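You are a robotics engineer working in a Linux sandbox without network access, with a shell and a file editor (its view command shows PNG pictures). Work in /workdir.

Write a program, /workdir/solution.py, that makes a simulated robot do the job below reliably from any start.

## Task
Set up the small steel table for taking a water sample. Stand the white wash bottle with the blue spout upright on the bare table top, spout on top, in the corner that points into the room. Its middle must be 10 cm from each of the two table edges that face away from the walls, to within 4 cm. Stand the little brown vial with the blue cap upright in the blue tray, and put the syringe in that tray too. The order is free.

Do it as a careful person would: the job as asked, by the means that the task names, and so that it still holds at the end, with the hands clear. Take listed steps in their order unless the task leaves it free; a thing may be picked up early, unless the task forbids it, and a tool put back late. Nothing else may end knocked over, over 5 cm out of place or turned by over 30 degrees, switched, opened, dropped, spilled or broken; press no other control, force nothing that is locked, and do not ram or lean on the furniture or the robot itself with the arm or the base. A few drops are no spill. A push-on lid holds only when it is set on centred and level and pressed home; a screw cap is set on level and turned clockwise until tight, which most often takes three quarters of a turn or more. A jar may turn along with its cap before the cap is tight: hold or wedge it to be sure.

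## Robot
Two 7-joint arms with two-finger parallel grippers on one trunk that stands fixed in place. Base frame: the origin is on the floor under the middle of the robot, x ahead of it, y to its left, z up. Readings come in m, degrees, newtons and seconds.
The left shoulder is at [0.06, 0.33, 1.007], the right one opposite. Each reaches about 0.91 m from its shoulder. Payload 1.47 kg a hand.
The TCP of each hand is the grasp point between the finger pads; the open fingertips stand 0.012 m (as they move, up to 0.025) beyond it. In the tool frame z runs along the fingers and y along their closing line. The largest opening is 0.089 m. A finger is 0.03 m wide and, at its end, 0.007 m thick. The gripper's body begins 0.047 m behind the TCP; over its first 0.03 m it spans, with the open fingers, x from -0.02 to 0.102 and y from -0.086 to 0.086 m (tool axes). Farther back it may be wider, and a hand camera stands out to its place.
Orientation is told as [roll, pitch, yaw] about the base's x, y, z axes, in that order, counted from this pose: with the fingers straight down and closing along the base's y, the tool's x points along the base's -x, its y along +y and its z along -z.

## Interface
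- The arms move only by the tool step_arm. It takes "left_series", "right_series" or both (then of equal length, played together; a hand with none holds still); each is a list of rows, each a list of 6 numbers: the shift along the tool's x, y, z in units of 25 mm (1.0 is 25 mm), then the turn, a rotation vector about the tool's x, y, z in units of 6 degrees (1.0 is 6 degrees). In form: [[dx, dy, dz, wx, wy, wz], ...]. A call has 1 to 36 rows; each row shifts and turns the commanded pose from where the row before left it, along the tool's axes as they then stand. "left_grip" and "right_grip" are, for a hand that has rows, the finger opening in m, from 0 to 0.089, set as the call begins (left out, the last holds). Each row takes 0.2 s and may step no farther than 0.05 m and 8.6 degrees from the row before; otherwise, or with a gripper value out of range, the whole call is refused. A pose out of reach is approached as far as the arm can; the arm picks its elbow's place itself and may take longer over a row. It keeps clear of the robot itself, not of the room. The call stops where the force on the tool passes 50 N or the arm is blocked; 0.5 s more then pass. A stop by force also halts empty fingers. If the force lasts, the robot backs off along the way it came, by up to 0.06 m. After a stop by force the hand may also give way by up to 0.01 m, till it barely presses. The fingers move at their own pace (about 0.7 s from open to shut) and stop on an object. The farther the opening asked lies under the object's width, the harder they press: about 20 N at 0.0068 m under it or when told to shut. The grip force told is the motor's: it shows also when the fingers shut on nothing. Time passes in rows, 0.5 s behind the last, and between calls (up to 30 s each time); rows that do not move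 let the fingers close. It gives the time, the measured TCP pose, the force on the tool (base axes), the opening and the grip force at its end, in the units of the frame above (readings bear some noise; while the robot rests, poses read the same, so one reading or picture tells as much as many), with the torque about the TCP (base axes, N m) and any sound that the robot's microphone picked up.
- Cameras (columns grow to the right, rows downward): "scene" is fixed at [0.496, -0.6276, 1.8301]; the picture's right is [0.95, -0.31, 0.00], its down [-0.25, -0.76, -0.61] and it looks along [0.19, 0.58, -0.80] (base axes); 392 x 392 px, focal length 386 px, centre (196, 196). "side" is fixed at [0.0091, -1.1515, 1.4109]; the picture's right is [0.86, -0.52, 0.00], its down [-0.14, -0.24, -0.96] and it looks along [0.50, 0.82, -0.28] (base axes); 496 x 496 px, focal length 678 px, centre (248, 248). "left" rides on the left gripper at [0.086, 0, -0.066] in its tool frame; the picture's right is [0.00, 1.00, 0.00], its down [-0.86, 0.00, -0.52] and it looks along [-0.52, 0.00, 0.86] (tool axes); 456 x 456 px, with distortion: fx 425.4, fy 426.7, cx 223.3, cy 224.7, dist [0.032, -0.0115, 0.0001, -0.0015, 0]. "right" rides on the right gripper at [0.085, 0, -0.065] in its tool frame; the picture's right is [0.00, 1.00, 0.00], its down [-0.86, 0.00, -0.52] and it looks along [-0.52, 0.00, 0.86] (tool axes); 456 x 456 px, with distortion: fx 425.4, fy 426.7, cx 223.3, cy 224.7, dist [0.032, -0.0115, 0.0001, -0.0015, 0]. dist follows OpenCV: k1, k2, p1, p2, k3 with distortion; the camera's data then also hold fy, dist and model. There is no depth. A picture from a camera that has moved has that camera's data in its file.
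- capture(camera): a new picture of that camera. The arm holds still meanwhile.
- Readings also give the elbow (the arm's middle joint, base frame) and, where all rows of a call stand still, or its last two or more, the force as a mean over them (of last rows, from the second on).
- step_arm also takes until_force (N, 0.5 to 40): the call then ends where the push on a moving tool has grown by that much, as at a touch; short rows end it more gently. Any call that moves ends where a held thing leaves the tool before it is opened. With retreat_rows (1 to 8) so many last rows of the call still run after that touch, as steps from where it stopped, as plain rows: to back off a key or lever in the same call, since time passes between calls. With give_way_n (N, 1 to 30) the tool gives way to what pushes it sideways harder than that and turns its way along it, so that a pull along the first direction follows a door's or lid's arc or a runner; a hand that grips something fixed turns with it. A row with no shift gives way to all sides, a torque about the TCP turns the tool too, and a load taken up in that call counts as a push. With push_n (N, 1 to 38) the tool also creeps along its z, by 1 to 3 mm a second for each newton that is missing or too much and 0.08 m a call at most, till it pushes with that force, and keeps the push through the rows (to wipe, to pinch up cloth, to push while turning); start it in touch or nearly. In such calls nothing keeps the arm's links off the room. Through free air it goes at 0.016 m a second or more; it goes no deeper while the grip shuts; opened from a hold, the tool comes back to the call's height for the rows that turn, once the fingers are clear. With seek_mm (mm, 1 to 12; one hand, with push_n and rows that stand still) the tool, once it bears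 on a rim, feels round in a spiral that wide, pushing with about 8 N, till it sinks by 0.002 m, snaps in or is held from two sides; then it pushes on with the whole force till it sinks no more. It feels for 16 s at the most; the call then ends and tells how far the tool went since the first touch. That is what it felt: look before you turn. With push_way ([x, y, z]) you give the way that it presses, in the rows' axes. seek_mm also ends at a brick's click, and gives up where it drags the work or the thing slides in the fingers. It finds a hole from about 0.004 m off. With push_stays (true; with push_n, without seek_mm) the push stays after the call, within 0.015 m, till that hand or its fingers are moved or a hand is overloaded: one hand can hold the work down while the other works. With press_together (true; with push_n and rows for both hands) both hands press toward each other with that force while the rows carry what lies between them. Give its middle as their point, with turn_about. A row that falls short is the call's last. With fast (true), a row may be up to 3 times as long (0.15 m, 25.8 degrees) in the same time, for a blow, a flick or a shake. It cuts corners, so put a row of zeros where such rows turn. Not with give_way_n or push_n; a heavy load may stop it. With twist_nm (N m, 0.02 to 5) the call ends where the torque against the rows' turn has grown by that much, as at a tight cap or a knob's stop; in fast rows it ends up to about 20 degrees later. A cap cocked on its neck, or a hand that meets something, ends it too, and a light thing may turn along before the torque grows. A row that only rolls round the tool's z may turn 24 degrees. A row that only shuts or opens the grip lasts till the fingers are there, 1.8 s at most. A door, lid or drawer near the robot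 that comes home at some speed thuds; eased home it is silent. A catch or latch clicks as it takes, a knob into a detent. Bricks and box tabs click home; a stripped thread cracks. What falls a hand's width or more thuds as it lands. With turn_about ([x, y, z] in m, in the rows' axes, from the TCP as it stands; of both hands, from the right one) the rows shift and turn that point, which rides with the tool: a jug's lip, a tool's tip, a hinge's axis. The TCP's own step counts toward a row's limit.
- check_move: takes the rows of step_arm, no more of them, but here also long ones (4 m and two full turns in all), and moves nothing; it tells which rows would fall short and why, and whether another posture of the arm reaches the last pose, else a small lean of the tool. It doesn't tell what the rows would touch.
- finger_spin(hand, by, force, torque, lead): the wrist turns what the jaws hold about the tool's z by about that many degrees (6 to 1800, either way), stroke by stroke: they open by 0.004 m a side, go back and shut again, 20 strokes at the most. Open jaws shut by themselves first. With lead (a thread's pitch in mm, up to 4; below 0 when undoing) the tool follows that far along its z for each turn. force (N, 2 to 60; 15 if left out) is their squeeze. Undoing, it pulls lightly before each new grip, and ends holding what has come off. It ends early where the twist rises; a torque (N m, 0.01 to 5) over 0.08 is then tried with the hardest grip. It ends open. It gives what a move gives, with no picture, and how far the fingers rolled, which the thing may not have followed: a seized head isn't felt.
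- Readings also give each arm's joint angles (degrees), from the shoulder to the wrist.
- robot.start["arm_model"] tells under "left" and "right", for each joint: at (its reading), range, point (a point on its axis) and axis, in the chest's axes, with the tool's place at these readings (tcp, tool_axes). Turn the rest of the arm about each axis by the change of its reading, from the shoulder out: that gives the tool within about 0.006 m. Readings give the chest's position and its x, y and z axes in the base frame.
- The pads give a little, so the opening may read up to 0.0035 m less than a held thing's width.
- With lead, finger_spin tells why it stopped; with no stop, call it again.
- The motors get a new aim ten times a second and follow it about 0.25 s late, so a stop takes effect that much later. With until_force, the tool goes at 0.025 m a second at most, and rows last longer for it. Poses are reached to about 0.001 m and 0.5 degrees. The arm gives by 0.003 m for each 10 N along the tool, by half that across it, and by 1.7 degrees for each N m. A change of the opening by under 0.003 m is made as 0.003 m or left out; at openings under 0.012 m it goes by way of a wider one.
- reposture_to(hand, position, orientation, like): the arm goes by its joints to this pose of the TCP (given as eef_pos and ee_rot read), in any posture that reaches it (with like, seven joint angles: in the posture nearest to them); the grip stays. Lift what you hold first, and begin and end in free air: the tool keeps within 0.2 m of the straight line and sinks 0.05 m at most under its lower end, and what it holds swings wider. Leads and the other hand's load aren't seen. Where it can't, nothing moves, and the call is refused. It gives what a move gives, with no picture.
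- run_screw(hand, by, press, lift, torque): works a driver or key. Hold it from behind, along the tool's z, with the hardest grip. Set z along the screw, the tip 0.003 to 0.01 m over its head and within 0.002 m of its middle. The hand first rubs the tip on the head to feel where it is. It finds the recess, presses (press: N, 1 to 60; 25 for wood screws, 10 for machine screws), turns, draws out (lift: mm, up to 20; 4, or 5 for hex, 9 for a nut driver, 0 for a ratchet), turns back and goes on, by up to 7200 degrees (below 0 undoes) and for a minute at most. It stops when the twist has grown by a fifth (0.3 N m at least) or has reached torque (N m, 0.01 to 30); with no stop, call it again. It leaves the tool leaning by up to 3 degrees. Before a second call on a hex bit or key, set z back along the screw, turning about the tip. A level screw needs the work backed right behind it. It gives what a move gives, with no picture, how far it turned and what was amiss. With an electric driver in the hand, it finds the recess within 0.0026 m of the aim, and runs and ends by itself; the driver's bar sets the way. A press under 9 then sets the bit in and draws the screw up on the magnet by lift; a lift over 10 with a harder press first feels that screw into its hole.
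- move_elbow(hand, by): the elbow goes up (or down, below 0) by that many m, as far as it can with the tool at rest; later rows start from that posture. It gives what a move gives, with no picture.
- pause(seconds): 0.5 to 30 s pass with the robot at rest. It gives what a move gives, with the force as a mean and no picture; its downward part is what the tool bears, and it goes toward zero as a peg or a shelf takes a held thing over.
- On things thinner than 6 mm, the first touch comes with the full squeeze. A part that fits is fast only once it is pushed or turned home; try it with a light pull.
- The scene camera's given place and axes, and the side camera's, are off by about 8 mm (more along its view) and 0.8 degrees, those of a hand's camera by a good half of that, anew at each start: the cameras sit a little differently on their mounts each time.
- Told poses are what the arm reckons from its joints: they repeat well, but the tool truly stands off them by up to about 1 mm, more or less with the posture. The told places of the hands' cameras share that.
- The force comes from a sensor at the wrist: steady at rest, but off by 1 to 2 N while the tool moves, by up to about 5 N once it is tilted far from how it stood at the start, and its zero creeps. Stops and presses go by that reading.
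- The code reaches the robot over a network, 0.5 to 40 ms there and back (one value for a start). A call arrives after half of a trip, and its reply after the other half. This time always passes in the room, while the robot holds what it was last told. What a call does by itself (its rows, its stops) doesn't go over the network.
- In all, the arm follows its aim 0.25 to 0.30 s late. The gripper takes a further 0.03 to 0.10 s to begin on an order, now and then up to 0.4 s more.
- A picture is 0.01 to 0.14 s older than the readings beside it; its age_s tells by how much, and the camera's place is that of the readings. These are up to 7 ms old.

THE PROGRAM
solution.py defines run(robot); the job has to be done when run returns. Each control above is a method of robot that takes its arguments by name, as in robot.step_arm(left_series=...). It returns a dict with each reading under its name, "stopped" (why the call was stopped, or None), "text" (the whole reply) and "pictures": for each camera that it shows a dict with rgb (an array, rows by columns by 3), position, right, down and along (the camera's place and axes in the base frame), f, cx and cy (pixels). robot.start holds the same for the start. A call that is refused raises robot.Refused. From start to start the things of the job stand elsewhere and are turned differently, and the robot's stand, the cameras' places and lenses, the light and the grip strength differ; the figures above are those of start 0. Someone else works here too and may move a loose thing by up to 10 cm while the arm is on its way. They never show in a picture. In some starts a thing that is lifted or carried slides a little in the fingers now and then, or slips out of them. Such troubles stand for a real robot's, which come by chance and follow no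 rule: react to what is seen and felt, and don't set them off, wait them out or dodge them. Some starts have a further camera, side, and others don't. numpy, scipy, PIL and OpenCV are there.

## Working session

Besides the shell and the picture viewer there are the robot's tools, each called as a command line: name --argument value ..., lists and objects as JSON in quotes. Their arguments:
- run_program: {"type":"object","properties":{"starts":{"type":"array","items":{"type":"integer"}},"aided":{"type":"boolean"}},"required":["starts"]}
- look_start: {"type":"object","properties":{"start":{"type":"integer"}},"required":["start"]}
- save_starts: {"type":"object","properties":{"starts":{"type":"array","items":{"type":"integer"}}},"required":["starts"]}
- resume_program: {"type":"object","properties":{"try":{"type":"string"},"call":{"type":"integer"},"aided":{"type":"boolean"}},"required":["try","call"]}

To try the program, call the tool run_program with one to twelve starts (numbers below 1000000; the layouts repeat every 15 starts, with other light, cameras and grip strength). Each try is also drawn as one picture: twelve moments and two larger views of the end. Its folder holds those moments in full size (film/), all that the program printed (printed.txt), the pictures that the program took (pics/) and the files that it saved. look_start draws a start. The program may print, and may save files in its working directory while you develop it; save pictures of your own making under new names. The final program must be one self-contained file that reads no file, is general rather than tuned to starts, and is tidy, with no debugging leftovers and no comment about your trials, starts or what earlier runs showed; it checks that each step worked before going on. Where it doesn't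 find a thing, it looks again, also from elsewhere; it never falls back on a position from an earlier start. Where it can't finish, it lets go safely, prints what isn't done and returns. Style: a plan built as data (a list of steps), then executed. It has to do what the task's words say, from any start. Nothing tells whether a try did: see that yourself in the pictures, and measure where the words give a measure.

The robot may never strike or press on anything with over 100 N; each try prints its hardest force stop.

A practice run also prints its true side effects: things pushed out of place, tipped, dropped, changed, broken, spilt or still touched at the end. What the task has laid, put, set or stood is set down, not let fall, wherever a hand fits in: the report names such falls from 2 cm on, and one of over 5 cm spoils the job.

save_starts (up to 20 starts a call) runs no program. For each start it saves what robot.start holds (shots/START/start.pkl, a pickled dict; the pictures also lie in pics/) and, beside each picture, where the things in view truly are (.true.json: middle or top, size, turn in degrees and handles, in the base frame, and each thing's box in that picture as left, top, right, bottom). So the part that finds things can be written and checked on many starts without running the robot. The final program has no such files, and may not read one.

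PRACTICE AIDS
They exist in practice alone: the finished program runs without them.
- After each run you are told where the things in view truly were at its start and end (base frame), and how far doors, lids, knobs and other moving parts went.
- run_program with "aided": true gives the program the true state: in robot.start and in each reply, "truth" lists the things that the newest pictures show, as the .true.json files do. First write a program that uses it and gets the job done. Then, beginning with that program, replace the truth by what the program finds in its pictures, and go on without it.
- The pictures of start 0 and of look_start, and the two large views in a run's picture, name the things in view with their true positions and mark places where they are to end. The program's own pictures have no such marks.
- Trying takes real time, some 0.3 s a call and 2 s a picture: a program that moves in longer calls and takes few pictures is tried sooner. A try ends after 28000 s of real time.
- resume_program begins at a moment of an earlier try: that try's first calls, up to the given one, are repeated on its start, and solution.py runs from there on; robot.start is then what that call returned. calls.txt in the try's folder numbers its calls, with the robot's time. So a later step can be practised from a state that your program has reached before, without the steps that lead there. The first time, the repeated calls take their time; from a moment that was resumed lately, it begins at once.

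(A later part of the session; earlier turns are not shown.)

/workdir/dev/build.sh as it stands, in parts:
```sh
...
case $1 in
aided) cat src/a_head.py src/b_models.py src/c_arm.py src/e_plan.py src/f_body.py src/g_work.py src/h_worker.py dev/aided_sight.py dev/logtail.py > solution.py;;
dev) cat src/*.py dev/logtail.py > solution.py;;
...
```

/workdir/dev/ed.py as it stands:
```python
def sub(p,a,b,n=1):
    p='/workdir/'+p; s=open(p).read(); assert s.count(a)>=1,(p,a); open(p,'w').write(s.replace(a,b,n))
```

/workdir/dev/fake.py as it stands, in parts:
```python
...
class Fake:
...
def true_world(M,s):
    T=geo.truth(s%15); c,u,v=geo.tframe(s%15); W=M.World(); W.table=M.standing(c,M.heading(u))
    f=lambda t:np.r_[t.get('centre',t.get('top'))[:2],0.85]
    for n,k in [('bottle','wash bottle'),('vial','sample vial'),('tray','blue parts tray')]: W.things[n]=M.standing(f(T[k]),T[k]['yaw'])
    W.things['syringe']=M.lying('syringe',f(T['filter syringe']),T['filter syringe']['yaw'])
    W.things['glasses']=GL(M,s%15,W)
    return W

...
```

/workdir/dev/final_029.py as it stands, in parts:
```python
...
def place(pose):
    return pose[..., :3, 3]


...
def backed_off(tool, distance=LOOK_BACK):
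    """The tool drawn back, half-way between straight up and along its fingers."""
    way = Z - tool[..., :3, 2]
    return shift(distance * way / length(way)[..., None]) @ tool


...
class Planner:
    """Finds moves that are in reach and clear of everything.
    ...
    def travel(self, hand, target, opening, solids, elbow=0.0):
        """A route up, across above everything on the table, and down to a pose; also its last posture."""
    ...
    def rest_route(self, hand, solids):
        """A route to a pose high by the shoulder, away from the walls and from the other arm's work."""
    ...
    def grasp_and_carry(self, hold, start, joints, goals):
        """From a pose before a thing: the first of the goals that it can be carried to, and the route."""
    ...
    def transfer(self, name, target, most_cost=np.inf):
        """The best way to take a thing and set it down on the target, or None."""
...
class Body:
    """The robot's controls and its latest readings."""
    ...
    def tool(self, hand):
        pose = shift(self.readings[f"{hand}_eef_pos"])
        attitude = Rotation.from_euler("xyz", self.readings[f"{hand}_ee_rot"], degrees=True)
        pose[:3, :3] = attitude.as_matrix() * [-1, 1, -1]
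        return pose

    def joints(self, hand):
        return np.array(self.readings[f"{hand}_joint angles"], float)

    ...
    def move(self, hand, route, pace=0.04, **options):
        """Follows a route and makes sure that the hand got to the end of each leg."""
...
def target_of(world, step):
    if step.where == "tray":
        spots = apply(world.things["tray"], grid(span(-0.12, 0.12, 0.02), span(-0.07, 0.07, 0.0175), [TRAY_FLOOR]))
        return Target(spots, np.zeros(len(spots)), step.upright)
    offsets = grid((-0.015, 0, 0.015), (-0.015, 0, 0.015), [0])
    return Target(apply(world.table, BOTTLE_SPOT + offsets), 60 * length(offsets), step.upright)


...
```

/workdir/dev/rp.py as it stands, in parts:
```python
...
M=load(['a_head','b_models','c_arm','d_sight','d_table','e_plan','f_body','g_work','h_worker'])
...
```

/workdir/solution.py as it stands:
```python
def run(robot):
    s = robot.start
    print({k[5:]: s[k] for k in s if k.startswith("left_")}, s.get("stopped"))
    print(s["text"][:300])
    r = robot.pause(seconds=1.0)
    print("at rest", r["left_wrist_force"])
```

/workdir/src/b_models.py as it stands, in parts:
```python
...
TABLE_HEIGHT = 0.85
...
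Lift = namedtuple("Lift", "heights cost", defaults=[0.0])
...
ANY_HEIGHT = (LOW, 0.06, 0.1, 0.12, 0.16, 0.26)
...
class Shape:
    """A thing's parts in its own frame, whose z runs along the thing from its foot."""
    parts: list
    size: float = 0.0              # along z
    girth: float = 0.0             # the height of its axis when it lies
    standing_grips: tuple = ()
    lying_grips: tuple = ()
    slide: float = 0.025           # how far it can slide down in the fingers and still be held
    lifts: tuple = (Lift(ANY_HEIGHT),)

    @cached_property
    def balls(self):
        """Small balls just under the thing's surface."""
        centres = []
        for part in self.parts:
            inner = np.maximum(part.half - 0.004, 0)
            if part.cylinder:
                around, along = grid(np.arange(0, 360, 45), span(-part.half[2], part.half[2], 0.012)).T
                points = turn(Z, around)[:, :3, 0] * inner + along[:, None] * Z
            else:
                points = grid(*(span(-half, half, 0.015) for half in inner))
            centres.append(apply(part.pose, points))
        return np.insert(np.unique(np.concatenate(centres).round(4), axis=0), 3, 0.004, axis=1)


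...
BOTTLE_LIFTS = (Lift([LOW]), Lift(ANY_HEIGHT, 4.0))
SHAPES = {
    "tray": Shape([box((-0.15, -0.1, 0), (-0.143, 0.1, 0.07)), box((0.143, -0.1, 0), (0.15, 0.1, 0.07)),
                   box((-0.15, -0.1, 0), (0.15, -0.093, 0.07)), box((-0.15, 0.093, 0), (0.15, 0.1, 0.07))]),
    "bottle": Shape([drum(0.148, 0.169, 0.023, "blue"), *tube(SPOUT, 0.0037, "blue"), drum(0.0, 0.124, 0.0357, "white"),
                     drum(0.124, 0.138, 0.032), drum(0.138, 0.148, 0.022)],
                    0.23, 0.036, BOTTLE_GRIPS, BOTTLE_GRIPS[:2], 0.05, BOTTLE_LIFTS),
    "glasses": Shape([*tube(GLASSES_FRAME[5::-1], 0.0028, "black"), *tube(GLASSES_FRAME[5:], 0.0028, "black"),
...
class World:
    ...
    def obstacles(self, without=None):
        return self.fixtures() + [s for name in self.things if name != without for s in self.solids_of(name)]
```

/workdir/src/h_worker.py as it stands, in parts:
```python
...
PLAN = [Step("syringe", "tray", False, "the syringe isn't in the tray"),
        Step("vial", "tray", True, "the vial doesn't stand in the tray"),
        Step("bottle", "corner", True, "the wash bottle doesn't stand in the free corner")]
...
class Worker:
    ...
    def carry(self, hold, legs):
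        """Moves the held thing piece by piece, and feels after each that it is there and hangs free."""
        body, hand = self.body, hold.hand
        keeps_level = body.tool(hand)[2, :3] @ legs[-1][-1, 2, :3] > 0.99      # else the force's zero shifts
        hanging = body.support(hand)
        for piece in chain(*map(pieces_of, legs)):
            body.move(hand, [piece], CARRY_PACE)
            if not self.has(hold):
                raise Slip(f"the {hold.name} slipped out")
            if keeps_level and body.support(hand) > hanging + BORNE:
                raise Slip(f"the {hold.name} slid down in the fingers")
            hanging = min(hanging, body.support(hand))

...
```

resume_program --try "runs/029_start196" --call 281

```text
start 196: the program ran to its end; ended at 587 s after 1 calls; force stops 0; side effects: vial is still touched; picture: runs/030_start196/film.png
truly, at the start (base frame, m): sample vial middle [0.525, 0.15, 0.88], turned 27.0 degrees; blue parts tray top [0.894, 0.118, 0.854], turned 32.0 degrees; filter syringe middle [0.735, 0.286, 0.861], turned 142.0 degrees; wash bottle middle [0.867, -0.333, 0.965], turned 102.0 degrees; service table top [0.785, 0.007, 0.85], turned 135.0 degrees; water polisher power switch middle [0.346, 0.544, 1.06], turned to 90.0 degrees (shut 0.0, open 90.0); water polisher feed valve middle [0.341, 0.51, 0.951], turned to 90.0 degrees (shut 0.0, open 90.0)
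truly, at the end (base frame, m): sample vial middle [0.683, 0.139, 0.978], turned 94.0 degrees; blue parts tray top [0.894, 0.118, 0.854], turned 32.0 degrees; filter syringe middle [0.844, 0.088, 0.865], turned -15.0 degrees; wash bottle middle [0.481, 0.059, 0.965], turned 146.0 degrees; service table top [0.785, 0.007, 0.85], turned 135.0 degrees; parts tray middle [0.894, 0.118, 0.885], turned 32.0 degrees; safety glasses middle [0.98, -0.145, 0.872], turned 135.0 degrees
truly, parts that move: water polisher power switch turns from 0 (shut) to 90 (open) degrees: 90 at the start, 90 to 90 on the way, 90 at the end; water polisher feed valve turns from 0 (shut) to 90 (open) degrees: 90 at the start, 90 to 90 on the way, 90 at the end; water polisher door turns from 0 (shut) to 110 (open) degrees: 0 at the start, 0 to 0 on the way, 0 at the end
{'eef_pos': [0.6828, 0.1427, 0.9986], 'ee_rot': [0.4, 30.1, 97.8], 'wrist_force': [-1.0, -0.9, 1.2], 'ft_torque': [0.22, -0.1, 0.08], 'gripper_width': 0.0265, 'finger_force': 18.0, 'joint angles': [12.0, 28.8, -6.2, 78.7, 34.7, 68.8, -87.3], 'elbow': [0.2438, 0.2969, 1.2391]} None
time: 585.7
left_eef_pos: [0.6828, 0.1427, 0.9986]
left_ee_rot: [0.4, 30.1, 97.8]
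left_wrist_force: [-1.0, -0.9, 1.2]
left_ft_torque: [0.22, -0.1, 0.08]
left_gripper_width: 0.0265
left_finger_force: 18.0
left_joint angles: [12.0, 28.8, -6.2, 78.7, 34.7, 68.8, -87.3]
left_elbow: [0.2438, 0.2969, 1.23
at rest [-1.1, -1.1, 0.9]
```

resume_program --try "runs/029_start196" --call 283

```text
start 196: the program ran to its end; ended at 598 s after 1 calls; force stops 0; side effects: vial is still touched; picture: runs/031_start196/film.png
truly, at the start (base frame, m): sample vial middle [0.525, 0.15, 0.88], turned 27.0 degrees; blue parts tray top [0.894, 0.118, 0.854], turned 32.0 degrees; filter syringe middle [0.735, 0.286, 0.861], turned 142.0 degrees; wash bottle middle [0.867, -0.333, 0.965], turned 102.0 degrees; service table top [0.785, 0.007, 0.85], turned 135.0 degrees; water polisher power switch middle [0.346, 0.544, 1.06], turned to 90.0 degrees (shut 0.0, open 90.0); water polisher feed valve middle [0.341, 0.51, 0.951], turned to 90.0 degrees (shut 0.0, open 90.0)
truly, at the end (base frame, m): sample vial middle [0.683, 0.14, 0.907], turned 94.0 degrees; blue parts tray top [0.894, 0.118, 0.854], turned 32.0 degrees; filter syringe middle [0.844, 0.088, 0.865], turned -15.0 degrees; wash bottle middle [0.481, 0.059, 0.965], turned 146.0 degrees; service table top [0.785, 0.007, 0.85], turned 135.0 degrees; parts tray middle [0.894, 0.118, 0.885], turned 32.0 degrees; safety glasses middle [0.98, -0.145, 0.872], turned 135.0 degrees; water polisher flush button middle [0.433, 0.462, 1.06], slid to -0.0 (shut 0.0, open 0.003)
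truly, parts that move: water polisher power switch turns from 0 (shut) to 90 (open) degrees: 90 at the start, 90 to 90 on the way, 90 at the end; water polisher feed valve turns from 0 (shut) to 90 (open) degrees: 90 at the start, 90 to 90 on the way, 90 at the end; water polisher flush button slides from 0 (shut) to 3 (open) mm: -0 at the start, -0 to -0 on the way, -0 at the end
{'eef_pos': [0.6831, 0.1426, 0.9276], 'ee_rot': [0.4, 30.1, 97.8], 'wrist_force': [-1.3, -0.7, 0.9], 'ft_torque': [0.18, -0.12, 0.11], 'gripper_width': 0.0265, 'finger_force': 18.1, 'joint angles': [13.6, 31.8, -7.3, 85.1, 38.3, 61.0, -93.1], 'elbow': [0.2548, 0.2899, 1.2291]} None
time: 596.5
left_eef_pos: [0.6831, 0.1426, 0.9276]
left_ee_rot: [0.4, 30.1, 97.8]
left_wrist_force: [-1.3, -0.7, 0.9]
left_ft_torque: [0.18, -0.12, 0.11]
left_gripper_width: 0.0265
left_finger_force: 18.1
left_joint angles: [13.6, 31.8, -7.3, 85.1, 38.3, 61.0, -93.1]
left_elbow: [0.2548, 0.2899, 1.2
at rest [-1.1, -0.6, 0.9]
```

resume_program --try "runs/029_start196" --call 284

```text
start 196: the program ran to its end; ended at 603 s after 1 calls; force stops 0; side effects: vial is still touched; picture: runs/032_start196/film.png
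truly, at the start (base frame, m): sample vial middle [0.525, 0.15, 0.88], turned 27.0 degrees; blue parts tray top [0.894, 0.118, 0.854], turned 32.0 degrees; filter syringe middle [0.735, 0.286, 0.861], turned 142.0 degrees; wash bottle middle [0.867, -0.333, 0.965], turned 102.0 degrees; service table top [0.785, 0.007, 0.85], turned 135.0 degrees; water polisher power switch middle [0.346, 0.544, 1.06], turned to 90.0 degrees (shut 0.0, open 90.0); water polisher feed valve middle [0.341, 0.51, 0.951], turned to 90.0 degrees (shut 0.0, open 90.0)
truly, at the end (base frame, m): sample vial middle [0.683, 0.139, 0.88], turned 94.0 degrees; blue parts tray top [0.894, 0.118, 0.854], turned 32.0 degrees; filter syringe middle [0.844, 0.088, 0.865], turned -15.0 degrees; wash bottle middle [0.481, 0.059, 0.965], turned 146.0 degrees; service table top [0.785, 0.007, 0.85], turned 135.0 degrees; parts tray middle [0.894, 0.118, 0.885], turned 32.0 degrees; safety glasses middle [0.98, -0.145, 0.872], turned 135.0 degrees; water polisher flush button middle [0.433, 0.462, 1.06], slid to -0.0 (shut 0.0, open 0.003)
truly, parts that move: water polisher power switch turns from 0 (shut) to 90 (open) degrees: 90 at the start, 90 to 90 on the way, 90 at the end; water polisher feed valve turns from 0 (shut) to 90 (open) degrees: 90 at the start, 90 to 90 on the way, 90 at the end; water polisher flush button slides from 0 (shut) to 3 (open) mm: -0 at the start, -0 to -0 on the way, -0 at the end
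{'eef_pos': [0.6832, 0.1418, 0.9009], 'ee_rot': [0.4, 30.1, 97.8], 'wrist_force': [-1.2, -0.8, 1.9], 'ft_torque': [0.22, -0.11, 0.09], 'gripper_width': 0.0265, 'finger_force': 18.1, 'joint angles': [13.4, 33.4, -6.5, 86.8, 39.3, 58.1, -95.0], 'elbow': [0.2608, 0.2879, 1.2231]} stopped in row 21 (left hand): the force on the tool changed by as much as was asked; the commanded pose now lies on the row's line, as far along as the tool got
time: 601.3
left_eef_pos: [0.6832, 0.1418, 0.9009]
left_ee_rot: [0.4, 30.1, 97.8]
left_wrist_force: [-1.2, -0.8, 1.9]
left_ft_torque: [0.22, -0.11, 0.09]
left_gripper_width: 0.0265
left_finger_force: 18.1
left_joint angles: [13.4, 33.4, -6.5, 86.8, 39.3, 58.1, -95.0]
left_elbow: [0.2608, 0.2879, 1.2
at rest [-1.0, -0.8, 1.3]
```

resume_program --try "runs/029_start196" --call 285

```text
start 196: the program ran to its end; ended at 604 s after 1 calls; force stops 0; side effects: tote is still touched; picture: runs/033_start196/film.png
truly, at the start (base frame, m): sample vial middle [0.525, 0.15, 0.88], turned 27.0 degrees; blue parts tray top [0.894, 0.118, 0.854], turned 32.0 degrees; filter syringe middle [0.735, 0.286, 0.861], turned 142.0 degrees; wash bottle middle [0.867, -0.333, 0.965], turned 102.0 degrees; service table top [0.785, 0.007, 0.85], turned 135.0 degrees; water polisher power switch middle [0.346, 0.544, 1.06], turned to 90.0 degrees (shut 0.0, open 90.0); water polisher feed valve middle [0.341, 0.51, 0.951], turned to 90.0 degrees (shut 0.0, open 90.0)
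truly, at the end (base frame, m): sample vial middle [0.683, 0.139, 0.88], turned 94.0 degrees; blue parts tray top [0.901, 0.119, 0.854], turned 32.0 degrees; filter syringe middle [0.851, 0.089, 0.865], turned -15.0 degrees; wash bottle middle [0.481, 0.059, 0.965], turned 146.0 degrees; service table top [0.785, 0.007, 0.85], turned 135.0 degrees; parts tray middle [0.901, 0.119, 0.885], turned 32.0 degrees; safety glasses middle [0.98, -0.145, 0.872], turned 135.0 degrees; water polisher flush button middle [0.433, 0.462, 1.06], slid to -0.0 (shut 0.0, open 0.003)
truly, parts that move: water polisher power switch turns from 0 (shut) to 90 (open) degrees: 90 at the start, 90 to 90 on the way, 90 at the end; water polisher feed valve turns from 0 (shut) to 90 (open) degrees: 90 at the start, 90 to 90 on the way, 90 at the end; water polisher flush button slides from 0 (shut) to 3 (open) mm: -0 at the start, -0 to -0 on the way, -0 at the end
{'eef_pos': [0.683, 0.1417, 0.9007], 'ee_rot': [0.4, 30.0, 97.8], 'wrist_force': [-1.7, -0.9, 1.0], 'mean force': [-1.64, -0.87, 1.22], 'ft_torque': [0.2, -0.07, 0.07], 'gripper_width': 0.0573, 'finger_force': 0.1, 'joint angles': [13.4, 33.5, -6.5, 86.8, 39.2, 58.1, -95.0], 'elbow': [0.2609, 0.288, 1.2232]} None
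time: 602.2
left_eef_pos: [0.683, 0.1417, 0.9007]
left_ee_rot: [0.4, 30.0, 97.8]
left_wrist_force: [-1.7, -0.9, 1.0]
left_mean force: [-1.64, -0.87, 1.22]
left_ft_torque: [0.2, -0.07, 0.07]
left_gripper_width: 0.0573
left_finger_force: 0.1
left_joint angles: [13.4, 33.5, -6.5, 86.8, 39.2, 58.1, -95.
at rest [-1.7, -0.9, 1.0]
```

```bash
cd /workdir && python3 - <<'EOF'
import sys; sys.path.insert(0,'dev')
from ed import sub
sub('src/b_models.py','''    lifts: tuple = (Lift(ANY_HEIGHT),)
''','''    lifts: tuple = (Lift(ANY_HEIGHT),)
    heavy: bool = False            # enough for the wrist to feel its weight
''')
sub('src/b_models.py','0.05, BOTTLE_LIFTS),','0.05, BOTTLE_LIFTS, heavy=True),')
sub('src/h_worker.py','''        body, hand = self.body, hold.hand
        keeps_level = body.tool(hand)[2, :3] @ legs[-1][-1, 2, :3] > 0.99      # else the force's zero shifts
''','''        body, hand, shape, end = self.body, hold.hand, SHAPES[hold.name], legs[-1][-1]
        # A slide is felt only if the table takes up a weight, and the force's zero doesn't shift with a tilt.
        is_low = place(end @ np.linalg.inv(hold.grasp))[2] < TABLE_HEIGHT + shape.slide
        feels_slide = shape.heavy and is_low and body.tool(hand)[2, :3] @ end[2, :3] > 0.99
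''')
sub('src/h_worker.py','if keeps_level and body.support','if feels_slide and body.support')
EOF
dev/build.sh final && awk 'length>120{print FILENAME": "FNR}' solution.py; diff dev/final_029.py solution.py
cat > dev/dbg.py <<'EOF'
from rp import *
import glob
# the bottle's foot height in the low carries of logged runs, against the is_low bound
for s in (1,7,9):
    R=Fake(M,s); B=M.Body(R); W=true_world(M,s); P=M.Planner(B,W)
    for h in M.HANDS: B.move(h,P.rest_route(h,W.obstacles()))
    if s in (7,9): W.things.pop('vial')
    T=P.transfer('bottle',M.target_of(W,M.PLAN[2])); H=T.hold; g=W.things['bottle']@H.grasp
    B.move(H.hand,P.travel(H.hand,M.backed_off(g),H.opening,W.obstacles(),H.elbow)[0])
    _,route=P.grasp_and_carry(H,B.tool(H.hand),B.joints(H.hand),[T.goal])
    print(s,(route[1][-1]@np.linalg.inv(H.grasp))[2,3]-M.TABLE_HEIGHT,M.SHAPES['bottle'].slide,M.SHAPES['bottle'].heavy,M.SHAPES['vial'].heavy)
EOF
cd dev && python3 dbg.py
```

```text
228a229
>     heavy: bool = False            # enough for the wrist to feel its weight
258c259
<                     0.23, 0.036, BOTTLE_GRIPS, BOTTLE_GRIPS[:2], 0.05, BOTTLE_LIFTS),
---
>                     0.23, 0.036, BOTTLE_GRIPS, BOTTLE_GRIPS[:2], 0.05, BOTTLE_LIFTS, heavy=True),
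1671,1672c1672,1675
<         body, hand = self.body, hold.hand
<         keeps_level = body.tool(hand)[2, :3] @ legs[-1][-1, 2, :3] > 0.99      # else the force's zero shifts
---
>         body, hand, shape, end = self.body, hold.hand, SHAPES[hold.name], legs[-1][-1]
>         # A slide is felt only if the table takes up a weight, and the force's zero doesn't shift with a tilt.
>         is_low = place(end @ np.linalg.inv(hold.grasp))[2] < TABLE_HEIGHT + shape.slide
>         feels_slide = shape.heavy and is_low and body.tool(hand)[2, :3] @ end[2, :3] > 0.99
1678c1681
<             if keeps_level and body.support(hand) > hanging + BORNE:
---
>             if feels_slide and body.support(hand) > hanging + BORNE:
1 0.025000000000000022 0.05 True False
7 0.025000000000000022 0.05 True False
9 0.025000000000000022 0.05 True False
```

run_program --starts '[205,206,207,208,209,211,213,215,216,217,218,219]'

```text
start 205: the program ran to its end; ended at 259 s after 142 calls; force stops 0; side effects: none; picture: runs/034_start205/film.png
truly, at the start (base frame, m): sample vial middle [0.621, -0.13, 0.88], turned -116.0 degrees; blue parts tray top [0.76, 0.142, 0.854], turned -178.0 degrees; filter syringe middle [0.495, 0.036, 0.861], turned -99.0 degrees; wash bottle middle [0.877, -0.226, 0.965], turned -56.0 degrees; service table top [0.75, -0.028, 0.85], turned 135.0 degrees; water polisher flush button middle [0.398, 0.426, 1.06], slid to -0.0 (shut 0.0, open 0.003); water polisher power switch middle [0.31, 0.509, 1.06], turned to 90.0 degrees (shut 0.0, open 90.0); water polisher feed valve middle [0.305, 0.475, 0.951], turned to 90.0 degrees (shut 0.0, open 90.0)
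truly, at the end (base frame, m): sample vial middle [0.824, 0.147, 0.884], turned -57.0 degrees; blue parts tray top [0.76, 0.142, 0.854], turned -178.0 degrees; filter syringe middle [0.724, 0.144, 0.865], turned 45.0 degrees; wash bottle middle [0.452, 0.019, 0.965], turned -13.0 degrees; service table top [0.75, -0.028, 0.85], turned 135.0 degrees; water polisher flush button middle [0.398, 0.426, 1.06], slid to -0.0 (shut 0.0, open 0.003); water polisher power switch middle [0.31, 0.509, 1.06], turned to 90.0 degrees (shut 0.0, open 90.0); water polisher feed valve middle [0.305, 0.475, 0.951], turned to 90.0 degrees (shut 0.0, open 90.0)
truly, parts that move: water polisher flush button slides from 0 (shut) to 3 (open) mm: -0 at the start, -0 to -0 on the way, -0 at the end; water polisher power switch turns from 0 (shut) to 90 (open) degrees: 90 at the start, 90 to 90 on the way, 90 at the end; water polisher feed valve turns from 0 (shut) to 90 (open) degrees: 90 at the start, 90 to 90 on the way, 90 at the end
The table is set up.

start 206: the program ran to its end; ended at 290 s after 163 calls; force stops 0; side effects: none; picture: runs/034_start206/film.png
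truly, at the start (base frame, m): sample vial middle [0.469, 0.033, 0.88], turned -40.0 degrees; blue parts tray top [0.783, 0.127, 0.854], turned -152.0 degrees; filter syringe middle [0.669, 0.307, 0.861], turned -92.0 degrees; wash bottle middle [0.847, -0.359, 0.965], turned -111.0 degrees; service table top [0.75, -0.028, 0.85], turned 135.0 degrees; water polisher flush button middle [0.398, 0.426, 1.06], slid to -0.0 (shut 0.0, open 0.003); water polisher power switch middle [0.31, 0.509, 1.06], turned to 90.0 degrees (shut 0.0, open 90.0); water polisher feed valve middle [0.305, 0.475, 0.951], turned to 90.0 degrees (shut 0.0, open 90.0)
truly, at the end (base frame, m): sample vial middle [0.777, 0.145, 0.884], turned 5.0 degrees; blue parts tray top [0.783, 0.127, 0.854], turned -152.0 degrees; filter syringe middle [0.757, 0.095, 0.865], turned 165.0 degrees; wash bottle middle [0.447, 0.018, 0.965], turned -77.0 degrees; service table top [0.75, -0.028, 0.85], turned 135.0 degrees; water polisher flush button middle [0.398, 0.426, 1.06], slid to -0.0 (shut 0.0, open 0.003); water polisher power switch middle [0.31, 0.509, 1.06], turned to 90.0 degrees (shut 0.0, open 90.0); water polisher feed valve middle [0.305, 0.475, 0.951], turned to 90.0 degrees (shut 0.0, open 90.0)
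truly, parts that move: water polisher flush button slides from 0 (shut) to 3 (open) mm: -0 at the start, -0 to -0 on the way, -0 at the end; water polisher power switch turns from 0 (shut) to 90 (open) degrees: 90 at the start, 90 to 90 on the way, 90 at the end; water polisher feed valve turns from 0 (shut) to 90 (open) degrees: 90 at the start, 90 to 90 on the way, 90 at the end
The table is set up.

start 207: the program ran to its end; ended at 477 s after 258 calls; force stops 0; side effects: none; picture: runs/034_start207/film.png
truly, at the start (base frame, m): sample vial middle [0.529, 0.165, 0.88], turned 1.0 degrees; blue parts tray top [0.827, 0.115, 0.854], turned 45.0 degrees; filter syringe middle [0.749, 0.369, 0.861], turned 139.0 degrees; wash bottle middle [0.882, -0.21, 0.965], turned -177.0 degrees; service table top [0.785, 0.007, 0.85], turned 135.0 degrees; water polisher flush button middle [0.433, 0.462, 1.06], slid to -0.0 (shut 0.0, open 0.003); water polisher power switch middle [0.346, 0.544, 1.06], turned to 90.0 degrees (shut 0.0, open 90.0); water polisher feed valve middle [0.341, 0.51, 0.951], turned to 90.0 degrees (shut 0.0, open 90.0)
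truly, at the end (base frame, m): sample vial middle [0.843, 0.155, 0.884], turned 46.0 degrees; blue parts tray top [0.827, 0.115, 0.854], turned 45.0 degrees; filter syringe middle [0.799, 0.086, 0.865], turned -15.0 degrees; wash bottle middle [0.48, 0.054, 0.965], turned -145.0 degrees; service table top [0.785, 0.007, 0.85], turned 135.0 degrees; water polisher flush button middle [0.433, 0.462, 1.06], slid to -0.0 (shut 0.0, open 0.003); water polisher power switch middle [0.346, 0.544, 1.06], turned to 90.0 degrees (shut 0.0, open 90.0); water polisher feed valve middle [0.341, 0.51, 0.951], turned to 90.0 degrees (shut 0.0, open 90.0)
truly, parts that move: water polisher flush button slides from 0 (shut) to 3 (open) mm: -0 at the start, -0 to -0 on the way, -0 at the end; water polisher power switch turns from 0 (shut) to 90 (open) degrees: 90 at the start, 90 to 90 on the way, 90 at the end; water polisher feed valve turns from 0 (shut) to 90 (open) degrees: 90 at the start, 90 to 90 on the way, 90 at the end
Trying anew: the left hand didn't get there: stopped in row 5 (left hand): the held thing left the tool; the commanded pose is now the measured one.
Trying anew: the syringe isn't where it should be.
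The table is set up.

start 208: the program ran to its end; ended at 281 s after 143 calls; force stops 0; side effects: none; picture: runs/034_start208/film.png
truly, at the start (base frame, m): sample vial middle [0.576, -0.004, 0.88], turned -118.0 degrees; blue parts tray top [0.81, 0.132, 0.854], turned -121.0 degrees; filter syringe middle [0.631, 0.287, 0.861], turned 165.0 degrees; wash bottle middle [0.53, -0.134, 0.965], turned -126.0 degrees; service table top [0.75, -0.028, 0.85], turned 135.0 degrees; water polisher flush button middle [0.398, 0.426, 1.06], slid to -0.0 (shut 0.0, open 0.003); water polisher power switch middle [0.31, 0.509, 1.06], turned to 90.0 degrees (shut 0.0, open 90.0); water polisher feed valve middle [0.305, 0.475, 0.951], turned to 90.0 degrees (shut 0.0, open 90.0)
truly, at the end (base frame, m): sample vial middle [0.834, 0.169, 0.884], turned 2.0 degrees; blue parts tray top [0.81, 0.132, 0.854], turned -121.0 degrees; filter syringe middle [0.781, 0.083, 0.865], turned 0.0 degrees; wash bottle middle [0.448, 0.018, 0.965], turned -102.0 degrees; service table top [0.75, -0.028, 0.85], turned 135.0 degrees; water polisher flush button middle [0.398, 0.426, 1.06], slid to -0.0 (shut 0.0, open 0.003); water polisher power switch middle [0.31, 0.509, 1.06], turned to 90.0 degrees (shut 0.0, open 90.0); water polisher feed valve middle [0.305, 0.475, 0.951], turned to 90.0 degrees (shut 0.0, open 90.0)
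truly, parts that move: water polisher flush button slides from 0 (shut) to 3 (open) mm: -0 at the start, -0 to -0 on the way, -0 at the end; water polisher power switch turns from 0 (shut) to 90 (open) degrees: 90 at the start, 90 to 90 on the way, 90 at the end; water polisher feed valve turns from 0 (shut) to 90 (open) degrees: 90 at the start, 90 to 90 on the way, 90 at the end
The table is set up.

start 209: the program ran to its end; ended at 292 s after 155 calls; force stops 0; side effects: none; picture: runs/034_start209/film.png
truly, at the start (base frame, m): sample vial middle [0.711, -0.077, 0.88], turned 142.0 degrees; blue parts tray top [0.865, 0.041, 0.854], turned 36.0 degrees; filter syringe middle [0.684, 0.257, 0.861], turned 20.0 degrees; wash bottle middle [0.619, -0.086, 0.965], turned 46.0 degrees; service table top [0.785, -0.064, 0.85], turned 135.0 degrees; water polisher flush button middle [0.433, 0.391, 1.06], slid to -0.0 (shut 0.0, open 0.003); water polisher power switch middle [0.346, 0.473, 1.06], turned to 90.0 degrees (shut 0.0, open 90.0); water polisher feed valve middle [0.341, 0.44, 0.951], turned to 90.0 degrees (shut 0.0, open 90.0)
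truly, at the end (base frame, m): sample vial middle [0.772, -0.007, 0.884], turned 142.0 degrees; blue parts tray top [0.865, 0.041, 0.854], turned 36.0 degrees; filter syringe middle [0.819, 0.003, 0.865], turned -60.0 degrees; wash bottle middle [0.484, -0.011, 0.965], turned 57.0 degrees; service table top [0.785, -0.064, 0.85], turned 135.0 degrees; water polisher flush button middle [0.433, 0.391, 1.06], slid to -0.0 (shut 0.0, open 0.003); water polisher power switch middle [0.346, 0.473, 1.06], turned to 90.0 degrees (shut 0.0, open 90.0); water polisher feed valve middle [0.341, 0.44, 0.951], turned to 90.0 degrees (shut 0.0, open 90.0)
truly, parts that move: water polisher flush button slides from 0 (shut) to 3 (open) mm: -0 at the start, -0 to -0 on the way, -0 at the end; water polisher power switch turns from 0 (shut) to 90 (open) degrees: 90 at the start, 90 to 90 on the way, 90 at the end; water polisher feed valve turns from 0 (shut) to 90 (open) degrees: 90 at the start, 90 to 90 on the way, 90 at the end
The table is set up.

start 211: the program ran to its end; ended at 432 s after 216 calls; force stops 0; side effects: none; picture: runs/034_start211/film.png
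truly, at the start (base frame, m): sample vial middle [0.525, 0.15, 0.88], turned 27.0 degrees; blue parts tray top [0.894, 0.118, 0.854], turned 32.0 degrees; filter syringe middle [0.735, 0.286, 0.861], turned 142.0 degrees; wash bottle middle [0.867, -0.333, 0.965], turned 102.0 degrees; service table top [0.785, 0.007, 0.85], turned 135.0 degrees; water polisher power switch middle [0.346, 0.544, 1.06], turned to 90.0 degrees (shut 0.0, open 90.0); water polisher feed valve middle [0.341, 0.51, 0.951], turned to 90.0 degrees (shut 0.0, open 90.0)
truly, at the end (base frame, m): sample vial middle [0.885, 0.132, 0.884], turned 70.0 degrees; blue parts tray top [0.894, 0.118, 0.854], turned 32.0 degrees; filter syringe middle [0.836, 0.101, 0.865], turned 165.0 degrees; wash bottle middle [0.478, 0.058, 0.965], turned 146.0 degrees; service table top [0.785, 0.007, 0.85], turned 135.0 degrees; water polisher power switch middle [0.346, 0.544, 1.06], turned to 90.0 degrees (shut 0.0, open 90.0)
truly, parts that move: water polisher power switch turns from 0 (shut) to 90 (open) degrees: 90 at the start, 90 to 90 on the way, 90 at the end; water polisher feed valve turns from 0 (shut) to 90 (open) degrees: 90 at the start, 90 to 90 on the way, 90 at the end
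Trying anew: the syringe isn't where it should be.
The table is set up.

start 213: the program ran to its end; ended at 324 s after 186 calls; force stops 0; side effects: none; picture: runs/034_start213/film.png
truly, at the start (base frame, m): sample vial middle [0.705, -0.166, 0.88], turned 151.0 degrees; blue parts tray top [0.817, 0.099, 0.854], turned -37.0 degrees; filter syringe middle [0.464, -0.05, 0.861], turned -60.0 degrees; wash bottle middle [0.632, -0.251, 0.965], turned 167.0 degrees; service table top [0.75, -0.028, 0.85], turned 135.0 degrees; water polisher flush button middle [0.398, 0.426, 1.06], slid to -0.0 (shut 0.0, open 0.003); water polisher power switch middle [0.31, 0.509, 1.06], turned to 90.0 degrees (shut 0.0, open 90.0); water polisher feed valve middle [0.305, 0.475, 0.951], turned to 90.0 degrees (shut 0.0, open 90.0)
truly, at the end (base frame, m): sample vial middle [0.855, 0.076, 0.884], turned -164.0 degrees; blue parts tray top [0.817, 0.099, 0.854], turned -37.0 degrees; filter syringe middle [0.792, 0.123, 0.865], turned 15.0 degrees; wash bottle middle [0.433, 0.009, 0.965], turned -156.0 degrees; service table top [0.75, -0.028, 0.85], turned 135.0 degrees; water polisher flush button middle [0.398, 0.426, 1.06], slid to -0.0 (shut 0.0, open 0.003); water polisher power switch middle [0.31, 0.509, 1.06], turned to 90.0 degrees (shut 0.0, open 90.0); water polisher feed valve middle [0.305, 0.475, 0.951], turned to 90.0 degrees (shut 0.0, open 90.0)
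truly, parts that move: water polisher flush button slides from 0 (shut) to 3 (open) mm: -0 at the start, -0 to -0 on the way, -0 at the end; water polisher power switch turns from 0 (shut) to 90 (open) degrees: 90 at the start, 90 to 90 on the way, 90 at the end; water polisher feed valve turns from 0 (shut) to 90 (open) degrees: 90 at the start, 90 to 90 on the way, 90 at the end
Trying anew: the syringe isn't where it should be.
The table is set up.

start 215: the program ran to its end; ended at 277 s after 155 calls; force stops 0; side effects: none; picture: runs/034_start215/film.png
truly, at the start (base frame, m): sample vial middle [0.606, 0.054, 0.88], turned -56.0 degrees; blue parts tray top [0.846, 0.151, 0.854], turned 58.0 degrees; filter syringe middle [0.672, 0.291, 0.861], turned -63.0 degrees; wash bottle middle [0.839, -0.339, 0.965], turned -106.0 degrees; service table top [0.785, 0.007, 0.85], turned 135.0 degrees; water polisher flush button middle [0.433, 0.462, 1.06], slid to -0.0 (shut 0.0, open 0.003); water polisher feed valve middle [0.341, 0.51, 0.951], turned to 90.0 degrees (shut 0.0, open 90.0)
truly, at the end (base frame, m): sample vial middle [0.841, 0.178, 0.884], turned -44.0 degrees; blue parts tray top [0.846, 0.151, 0.854], turned 58.0 degrees; filter syringe middle [0.839, 0.106, 0.865], turned -165.0 degrees; wash bottle middle [0.485, 0.053, 0.965], turned -57.0 degrees; service table top [0.785, 0.007, 0.85], turned 135.0 degrees; water polisher flush button middle [0.433, 0.462, 1.06], slid to -0.0 (shut 0.0, open 0.003); water polisher power switch middle [0.346, 0.544, 1.06], turned to 90.0 degrees (shut 0.0, open 90.0); water polisher feed valve middle [0.341, 0.51, 0.951], turned to 90.0 degrees (shut 0.0, open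 90.0)
truly, parts that move: water polisher flush button slides from 0 (shut) to 3 (open) mm: -0 at the start, -0 to -0 on the way, -0 at the end; water polisher feed valve turns from 0 (shut) to 90 (open) degrees: 90 at the start, 90 to 90 on the way, 90 at the end; water polisher power switch turns from 0 (shut) to 90 (open) degrees: 90 at the start, 90 to 90 on the way, 90 at the end
The table is set up.

start 216: the program ran to its end; ended at 414 s after 238 calls; force stops 0; side effects: none; picture: runs/034_start216/film.png
truly, at the start (base frame, m): sample vial middle [0.494, 0.146, 0.88], turned 31.0 degrees; blue parts tray top [0.793, 0.028, 0.854], turned -37.0 degrees; filter syringe middle [0.528, 0.078, 0.861], turned -160.0 degrees; wash bottle middle [0.803, -0.296, 0.965], turned -21.0 degrees; service table top [0.75, -0.028, 0.85], turned 135.0 degrees; water polisher flush button middle [0.398, 0.426, 1.06], slid to -0.0 (shut 0.0, open 0.003); water polisher power switch middle [0.31, 0.509, 1.06], turned to 90.0 degrees (shut 0.0, open 90.0); water polisher feed valve middle [0.305, 0.475, 0.951], turned to 90.0 degrees (shut 0.0, open 90.0)
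truly, at the end (base frame, m): sample vial middle [0.731, 0.013, 0.884], turned 34.0 degrees; blue parts tray top [0.793, 0.028, 0.854], turned -37.0 degrees; filter syringe middle [0.774, 0.069, 0.865], turned -180.0 degrees; wash bottle middle [0.45, 0.022, 0.965], turned 15.0 degrees; service table top [0.75, -0.028, 0.85], turned 135.0 degrees; water polisher flush button middle [0.398, 0.426, 1.06], slid to -0.0 (shut 0.0, open 0.003); water polisher power switch middle [0.31, 0.509, 1.06], turned to 90.0 degrees (shut 0.0, open 90.0); water polisher feed valve middle [0.305, 0.475, 0.951], turned to 90.0 degrees (shut 0.0, open 90.0)
truly, parts that move: water polisher flush button slides from 0 (shut) to 3 (open) mm: -0 at the start, -0 to -0 on the way, -0 at the end; water polisher power switch turns from 0 (shut) to 90 (open) degrees: 90 at the start, 90 to 90 on the way, 90 at the end; water polisher feed valve turns from 0 (shut) to 90 (open) degrees: 90 at the start, 90 to 90 on the way, 90 at the end
Trying anew: the syringe isn't where it should be.
Trying anew: the bottle slid down in the fingers.
The table is set up.

start 217: the program ran to its end; ended at 344 s after 194 calls; force stops 0; side effects: none; picture: runs/034_start217/film.png
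truly, at the start (base frame, m): sample vial middle [0.553, -0.191, 0.88], turned -94.0 degrees; blue parts tray top [0.669, -0.02, 0.854], turned -137.0 degrees; filter syringe middle [0.551, 0.179, 0.861], turned 122.0 degrees; wash bottle middle [0.841, -0.172, 0.965], turned -84.0 degrees; service table top [0.75, -0.028, 0.85], turned 135.0 degrees
truly, at the end (base frame, m): sample vial middle [0.616, -0.072, 0.884], turned -94.0 degrees; blue parts tray top [0.669, -0.02, 0.854], turned -137.0 degrees; filter syringe middle [0.676, -0.017, 0.865], turned 150.0 degrees; wash bottle middle [0.452, 0.018, 0.965], turned -47.0 degrees; service table top [0.75, -0.028, 0.85], turned 135.0 degrees
Trying anew: the syringe isn't where it should be.
The table is set up.

start 218: the program ran to its end; ended at 361 s after 200 calls; force stops 0; side effects: none; picture: runs/034_start218/film.png
truly, at the start (base frame, m): sample vial middle [0.552, -0.139, 0.88], turned -139.0 degrees; blue parts tray top [0.817, 0.076, 0.854], turned 42.0 degrees; filter syringe middle [0.436, -0.089, 0.861], turned 167.0 degrees; wash bottle middle [0.845, -0.431, 0.965], turned 137.0 degrees; service table top [0.75, -0.099, 0.85], turned 135.0 degrees
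truly, at the end (base frame, m): sample vial middle [0.861, 0.089, 0.884], turned -79.0 degrees; blue parts tray top [0.817, 0.076, 0.854], turned 42.0 degrees; filter syringe middle [0.791, 0.049, 0.865], turned -15.0 degrees; wash bottle middle [0.444, -0.049, 0.965], turned 167.0 degrees; service table top [0.75, -0.099, 0.85], turned 135.0 degrees; water polisher power switch middle [0.31, 0.438, 1.06], turned to 90.0 degrees (shut 0.0, open 90.0); water polisher feed valve middle [0.305, 0.404, 0.951], turned to 90.0 degrees (shut 0.0, open 90.0)
truly, parts that move: water polisher power switch turns from 0 (shut) to 90 (open) degrees: 90 at the start, 90 to 90 on the way, 90 at the end; water polisher feed valve turns from 0 (shut) to 90 (open) degrees: 90 at the start, 90 to 90 on the way, 90 at the end
Trying anew: the syringe can't be taken and carried like that.
The table is set up.

start 219: the program ran to its end; ended at 265 s after 150 calls; force stops 0; side effects: none; picture: runs/034_start219/film.png
truly, at the start (base frame, m): sample vial middle [0.347, -0.256, 0.88], turned 80.0 degrees; blue parts tray top [0.555, -0.486, 0.854], turned 99.0 degrees; filter syringe middle [0.75, -0.277, 0.861], turned 130.0 degrees; wash bottle middle [0.27, -0.508, 0.965], turned 172.0 degrees; water polisher flush button middle [0.583, 0.02, 1.06], slid to -0.0 (shut 0.0, open 0.003); water polisher power switch middle [0.579, 0.14, 1.06], turned to 90.0 degrees (shut 0.0, open 90.0); parts tray middle [0.555, -0.486, 0.885], turned 99.0 degrees; water polisher feed valve middle [0.552, 0.12, 0.951], turned to 90.0 degrees (shut 0.0, open 90.0)
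truly, at the end (base frame, m): sample vial middle [0.549, -0.544, 0.884], turned 35.0 degrees; blue parts tray top [0.555, -0.486, 0.854], turned 99.0 degrees; filter syringe middle [0.555, -0.463, 0.865], turned 165.0 degrees; wash bottle middle [0.329, -0.3, 0.965], turned -141.0 degrees; water polisher door middle [0.583, 0.336, 1.062], turned to 0.0 degrees (shut 0.0, open 110.0); water polisher power switch middle [0.579, 0.14, 1.06], turned to 90.0 degrees (shut 0.0, open 90.0)
truly, parts that move: water polisher flush button slides from 0 (shut) to 3 (open) mm: -0 at the start, -0 to -0 on the way, -0 at the end; water polisher power switch turns from 0 (shut) to 90 (open) degrees: 90 at the start, 90 to 90 on the way, 90 at the end; water polisher feed valve turns from 0 (shut) to 90 (open) degrees: 90 at the start, 90 to 90 on the way, 90 at the end; water polisher door turns from 0 (shut) to 110 (open) degrees: 0 at the start, 0 to 0 on the way, 0 at the end
The table is set up.
```

```bash
cd /workdir
cmp solution.py runs/034_start219/solution.py && echo "solution.py is the file that was run"
python3 - <<'EOF'
import numpy as np, glob
from PIL import Image, ImageDraw
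D={205:((.75,-.028,135),(.76,.142,-178),(.452,.019),(.824,.147),(.724,.144,45)),
206:((.75,-.028,135),(.783,.127,-152),(.447,.018),(.777,.145),(.757,.095,165)),
207:((.785,.007,135),(.827,.115,45),(.48,.054),(.843,.155),(.799,.086,-15)),
208:((.75,-.028,135),(.81,.132,-121),(.448,.018),(.834,.169),(.781,.083,0)),
209:((.785,-.064,135),(.865,.041,36),(.484,-.011),(.772,-.007),(.819,.003,-60)),
211:((.785,.007,135),(.894,.118,32),(.478,.058),(.885,.132),(.836,.101,165)),
213:((.75,-.028,135),(.817,.099,-37),(.433,.009),(.855,.076),(.792,.123,15)),
215:((.785,.007,135),(.846,.151,58),(.485,.053),(.841,.178),(.839,.106,-165)),
216:((.75,-.028,135),(.793,.028,-37),(.45,.022),(.731,.013),(.774,.069,-180)),
217:((.75,-.028,135),(.669,-.02,-137),(.452,.018),(.616,-.072),(.676,-.017,150)),
218:((.75,-.099,135),(.817,.076,42),(.444,-.049),(.861,.089),(.791,.049,-15)),
219:((.51,-.55,90),(.555,-.486,99),(.329,-.3),(.549,-.544),(.555,-.463,165))}
def loc(f,p,add=0):
    a=np.radians(f[2]+add); d=np.array(p[:2])-f[:2]; return np.array([d@[np.cos(a),np.sin(a)],d@[-np.sin(a),np.cos(a)]])
out=Image.new('RGB',(1600,1200))
for i,(s,(T,R,b,v,y)) in enumerate(D.items()):
    e=(loc(T,b,-180)+[.35,.28])*100; w=.06*np.array([np.cos(np.radians(y[2])),np.sin(np.radians(y[2]))])
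    ins=lambda p:((np.array([.15,.1])-np.abs(loc(R,p))).min()*100).round(1)
    print(s,'bottle from edges cm',e.round(1),'| vial inside tray by',ins(v),'| syringe ends inside by',min(ins(y[:2]+w),ins(y[:2]-w)))
    im=Image.open(f'/workdir/runs/034_start{s}/film.png').convert('RGB').crop((120,600,520,1000))
    ImageDraw.Draw(im).text((5,5),str(s),fill=(255,0,0)); out.paste(im,(i%4*400,i//4*400))
out.save('/workdir/dev/ends034.png')
F=sorted(glob.glob('/workdir/runs/034_start207/pics/*.png'))
F=[f for f in F if '/000_' not in f]
out=Image.new('RGB',(10*160,-(-len(F)//10)*160))
for i,f in enumerate(F):
    im=Image.open(f).convert('RGB').resize((160,160)); ImageDraw.Draw(im).text((3,3),f.split('/')[-1][:5],fill=(255,0,0)); out.paste(im,(i%10*160,i//10*160))
out.save('/workdir/dev/v207.png')
EOF
```

```text
solution.py is the file that was run
205 bottle from edges cm [10.6 10.3] | vial inside tray by 8.6 | syringe ends inside by 5.6
206 bottle from edges cm [10.3  9.8] | vial inside tray by 8.1 | syringe ends inside by 4.3
207 bottle from edges cm [10.1  9.8] | vial inside tray by 8.3 | syringe ends inside by 4.7
208 bottle from edges cm [10.4  9.9] | vial inside tray by 9.8 | syringe ends inside by 4.8
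209 bottle from edges cm [10.  10.5] | vial inside tray by 4.7 | syringe ends inside by 3.7
211 bottle from edges cm [9.7 9.9] | vial inside tray by 8.3 | syringe ends inside by 4.0
213 bottle from edges cm [10.   8.2] | vial inside tray by 9.5 | syringe ends inside by 4.9
215 bottle from edges cm [10.5 10. ] | vial inside tray by 8.1 | syringe ends inside by 4.1
216 bottle from edges cm [10.3 10.3] | vial inside tray by 5.1 | syringe ends inside by 4.3
217 bottle from edges cm [10.7 10.2] | vial inside tray by 7.6 | syringe ends inside by 4.0
218 bottle from edges cm [9.8 9.9] | vial inside tray by 8.0 | syringe ends inside by 4.7
219 bottle from edges cm [10.   9.9] | vial inside tray by 8.5 | syringe ends inside by 4.2
```

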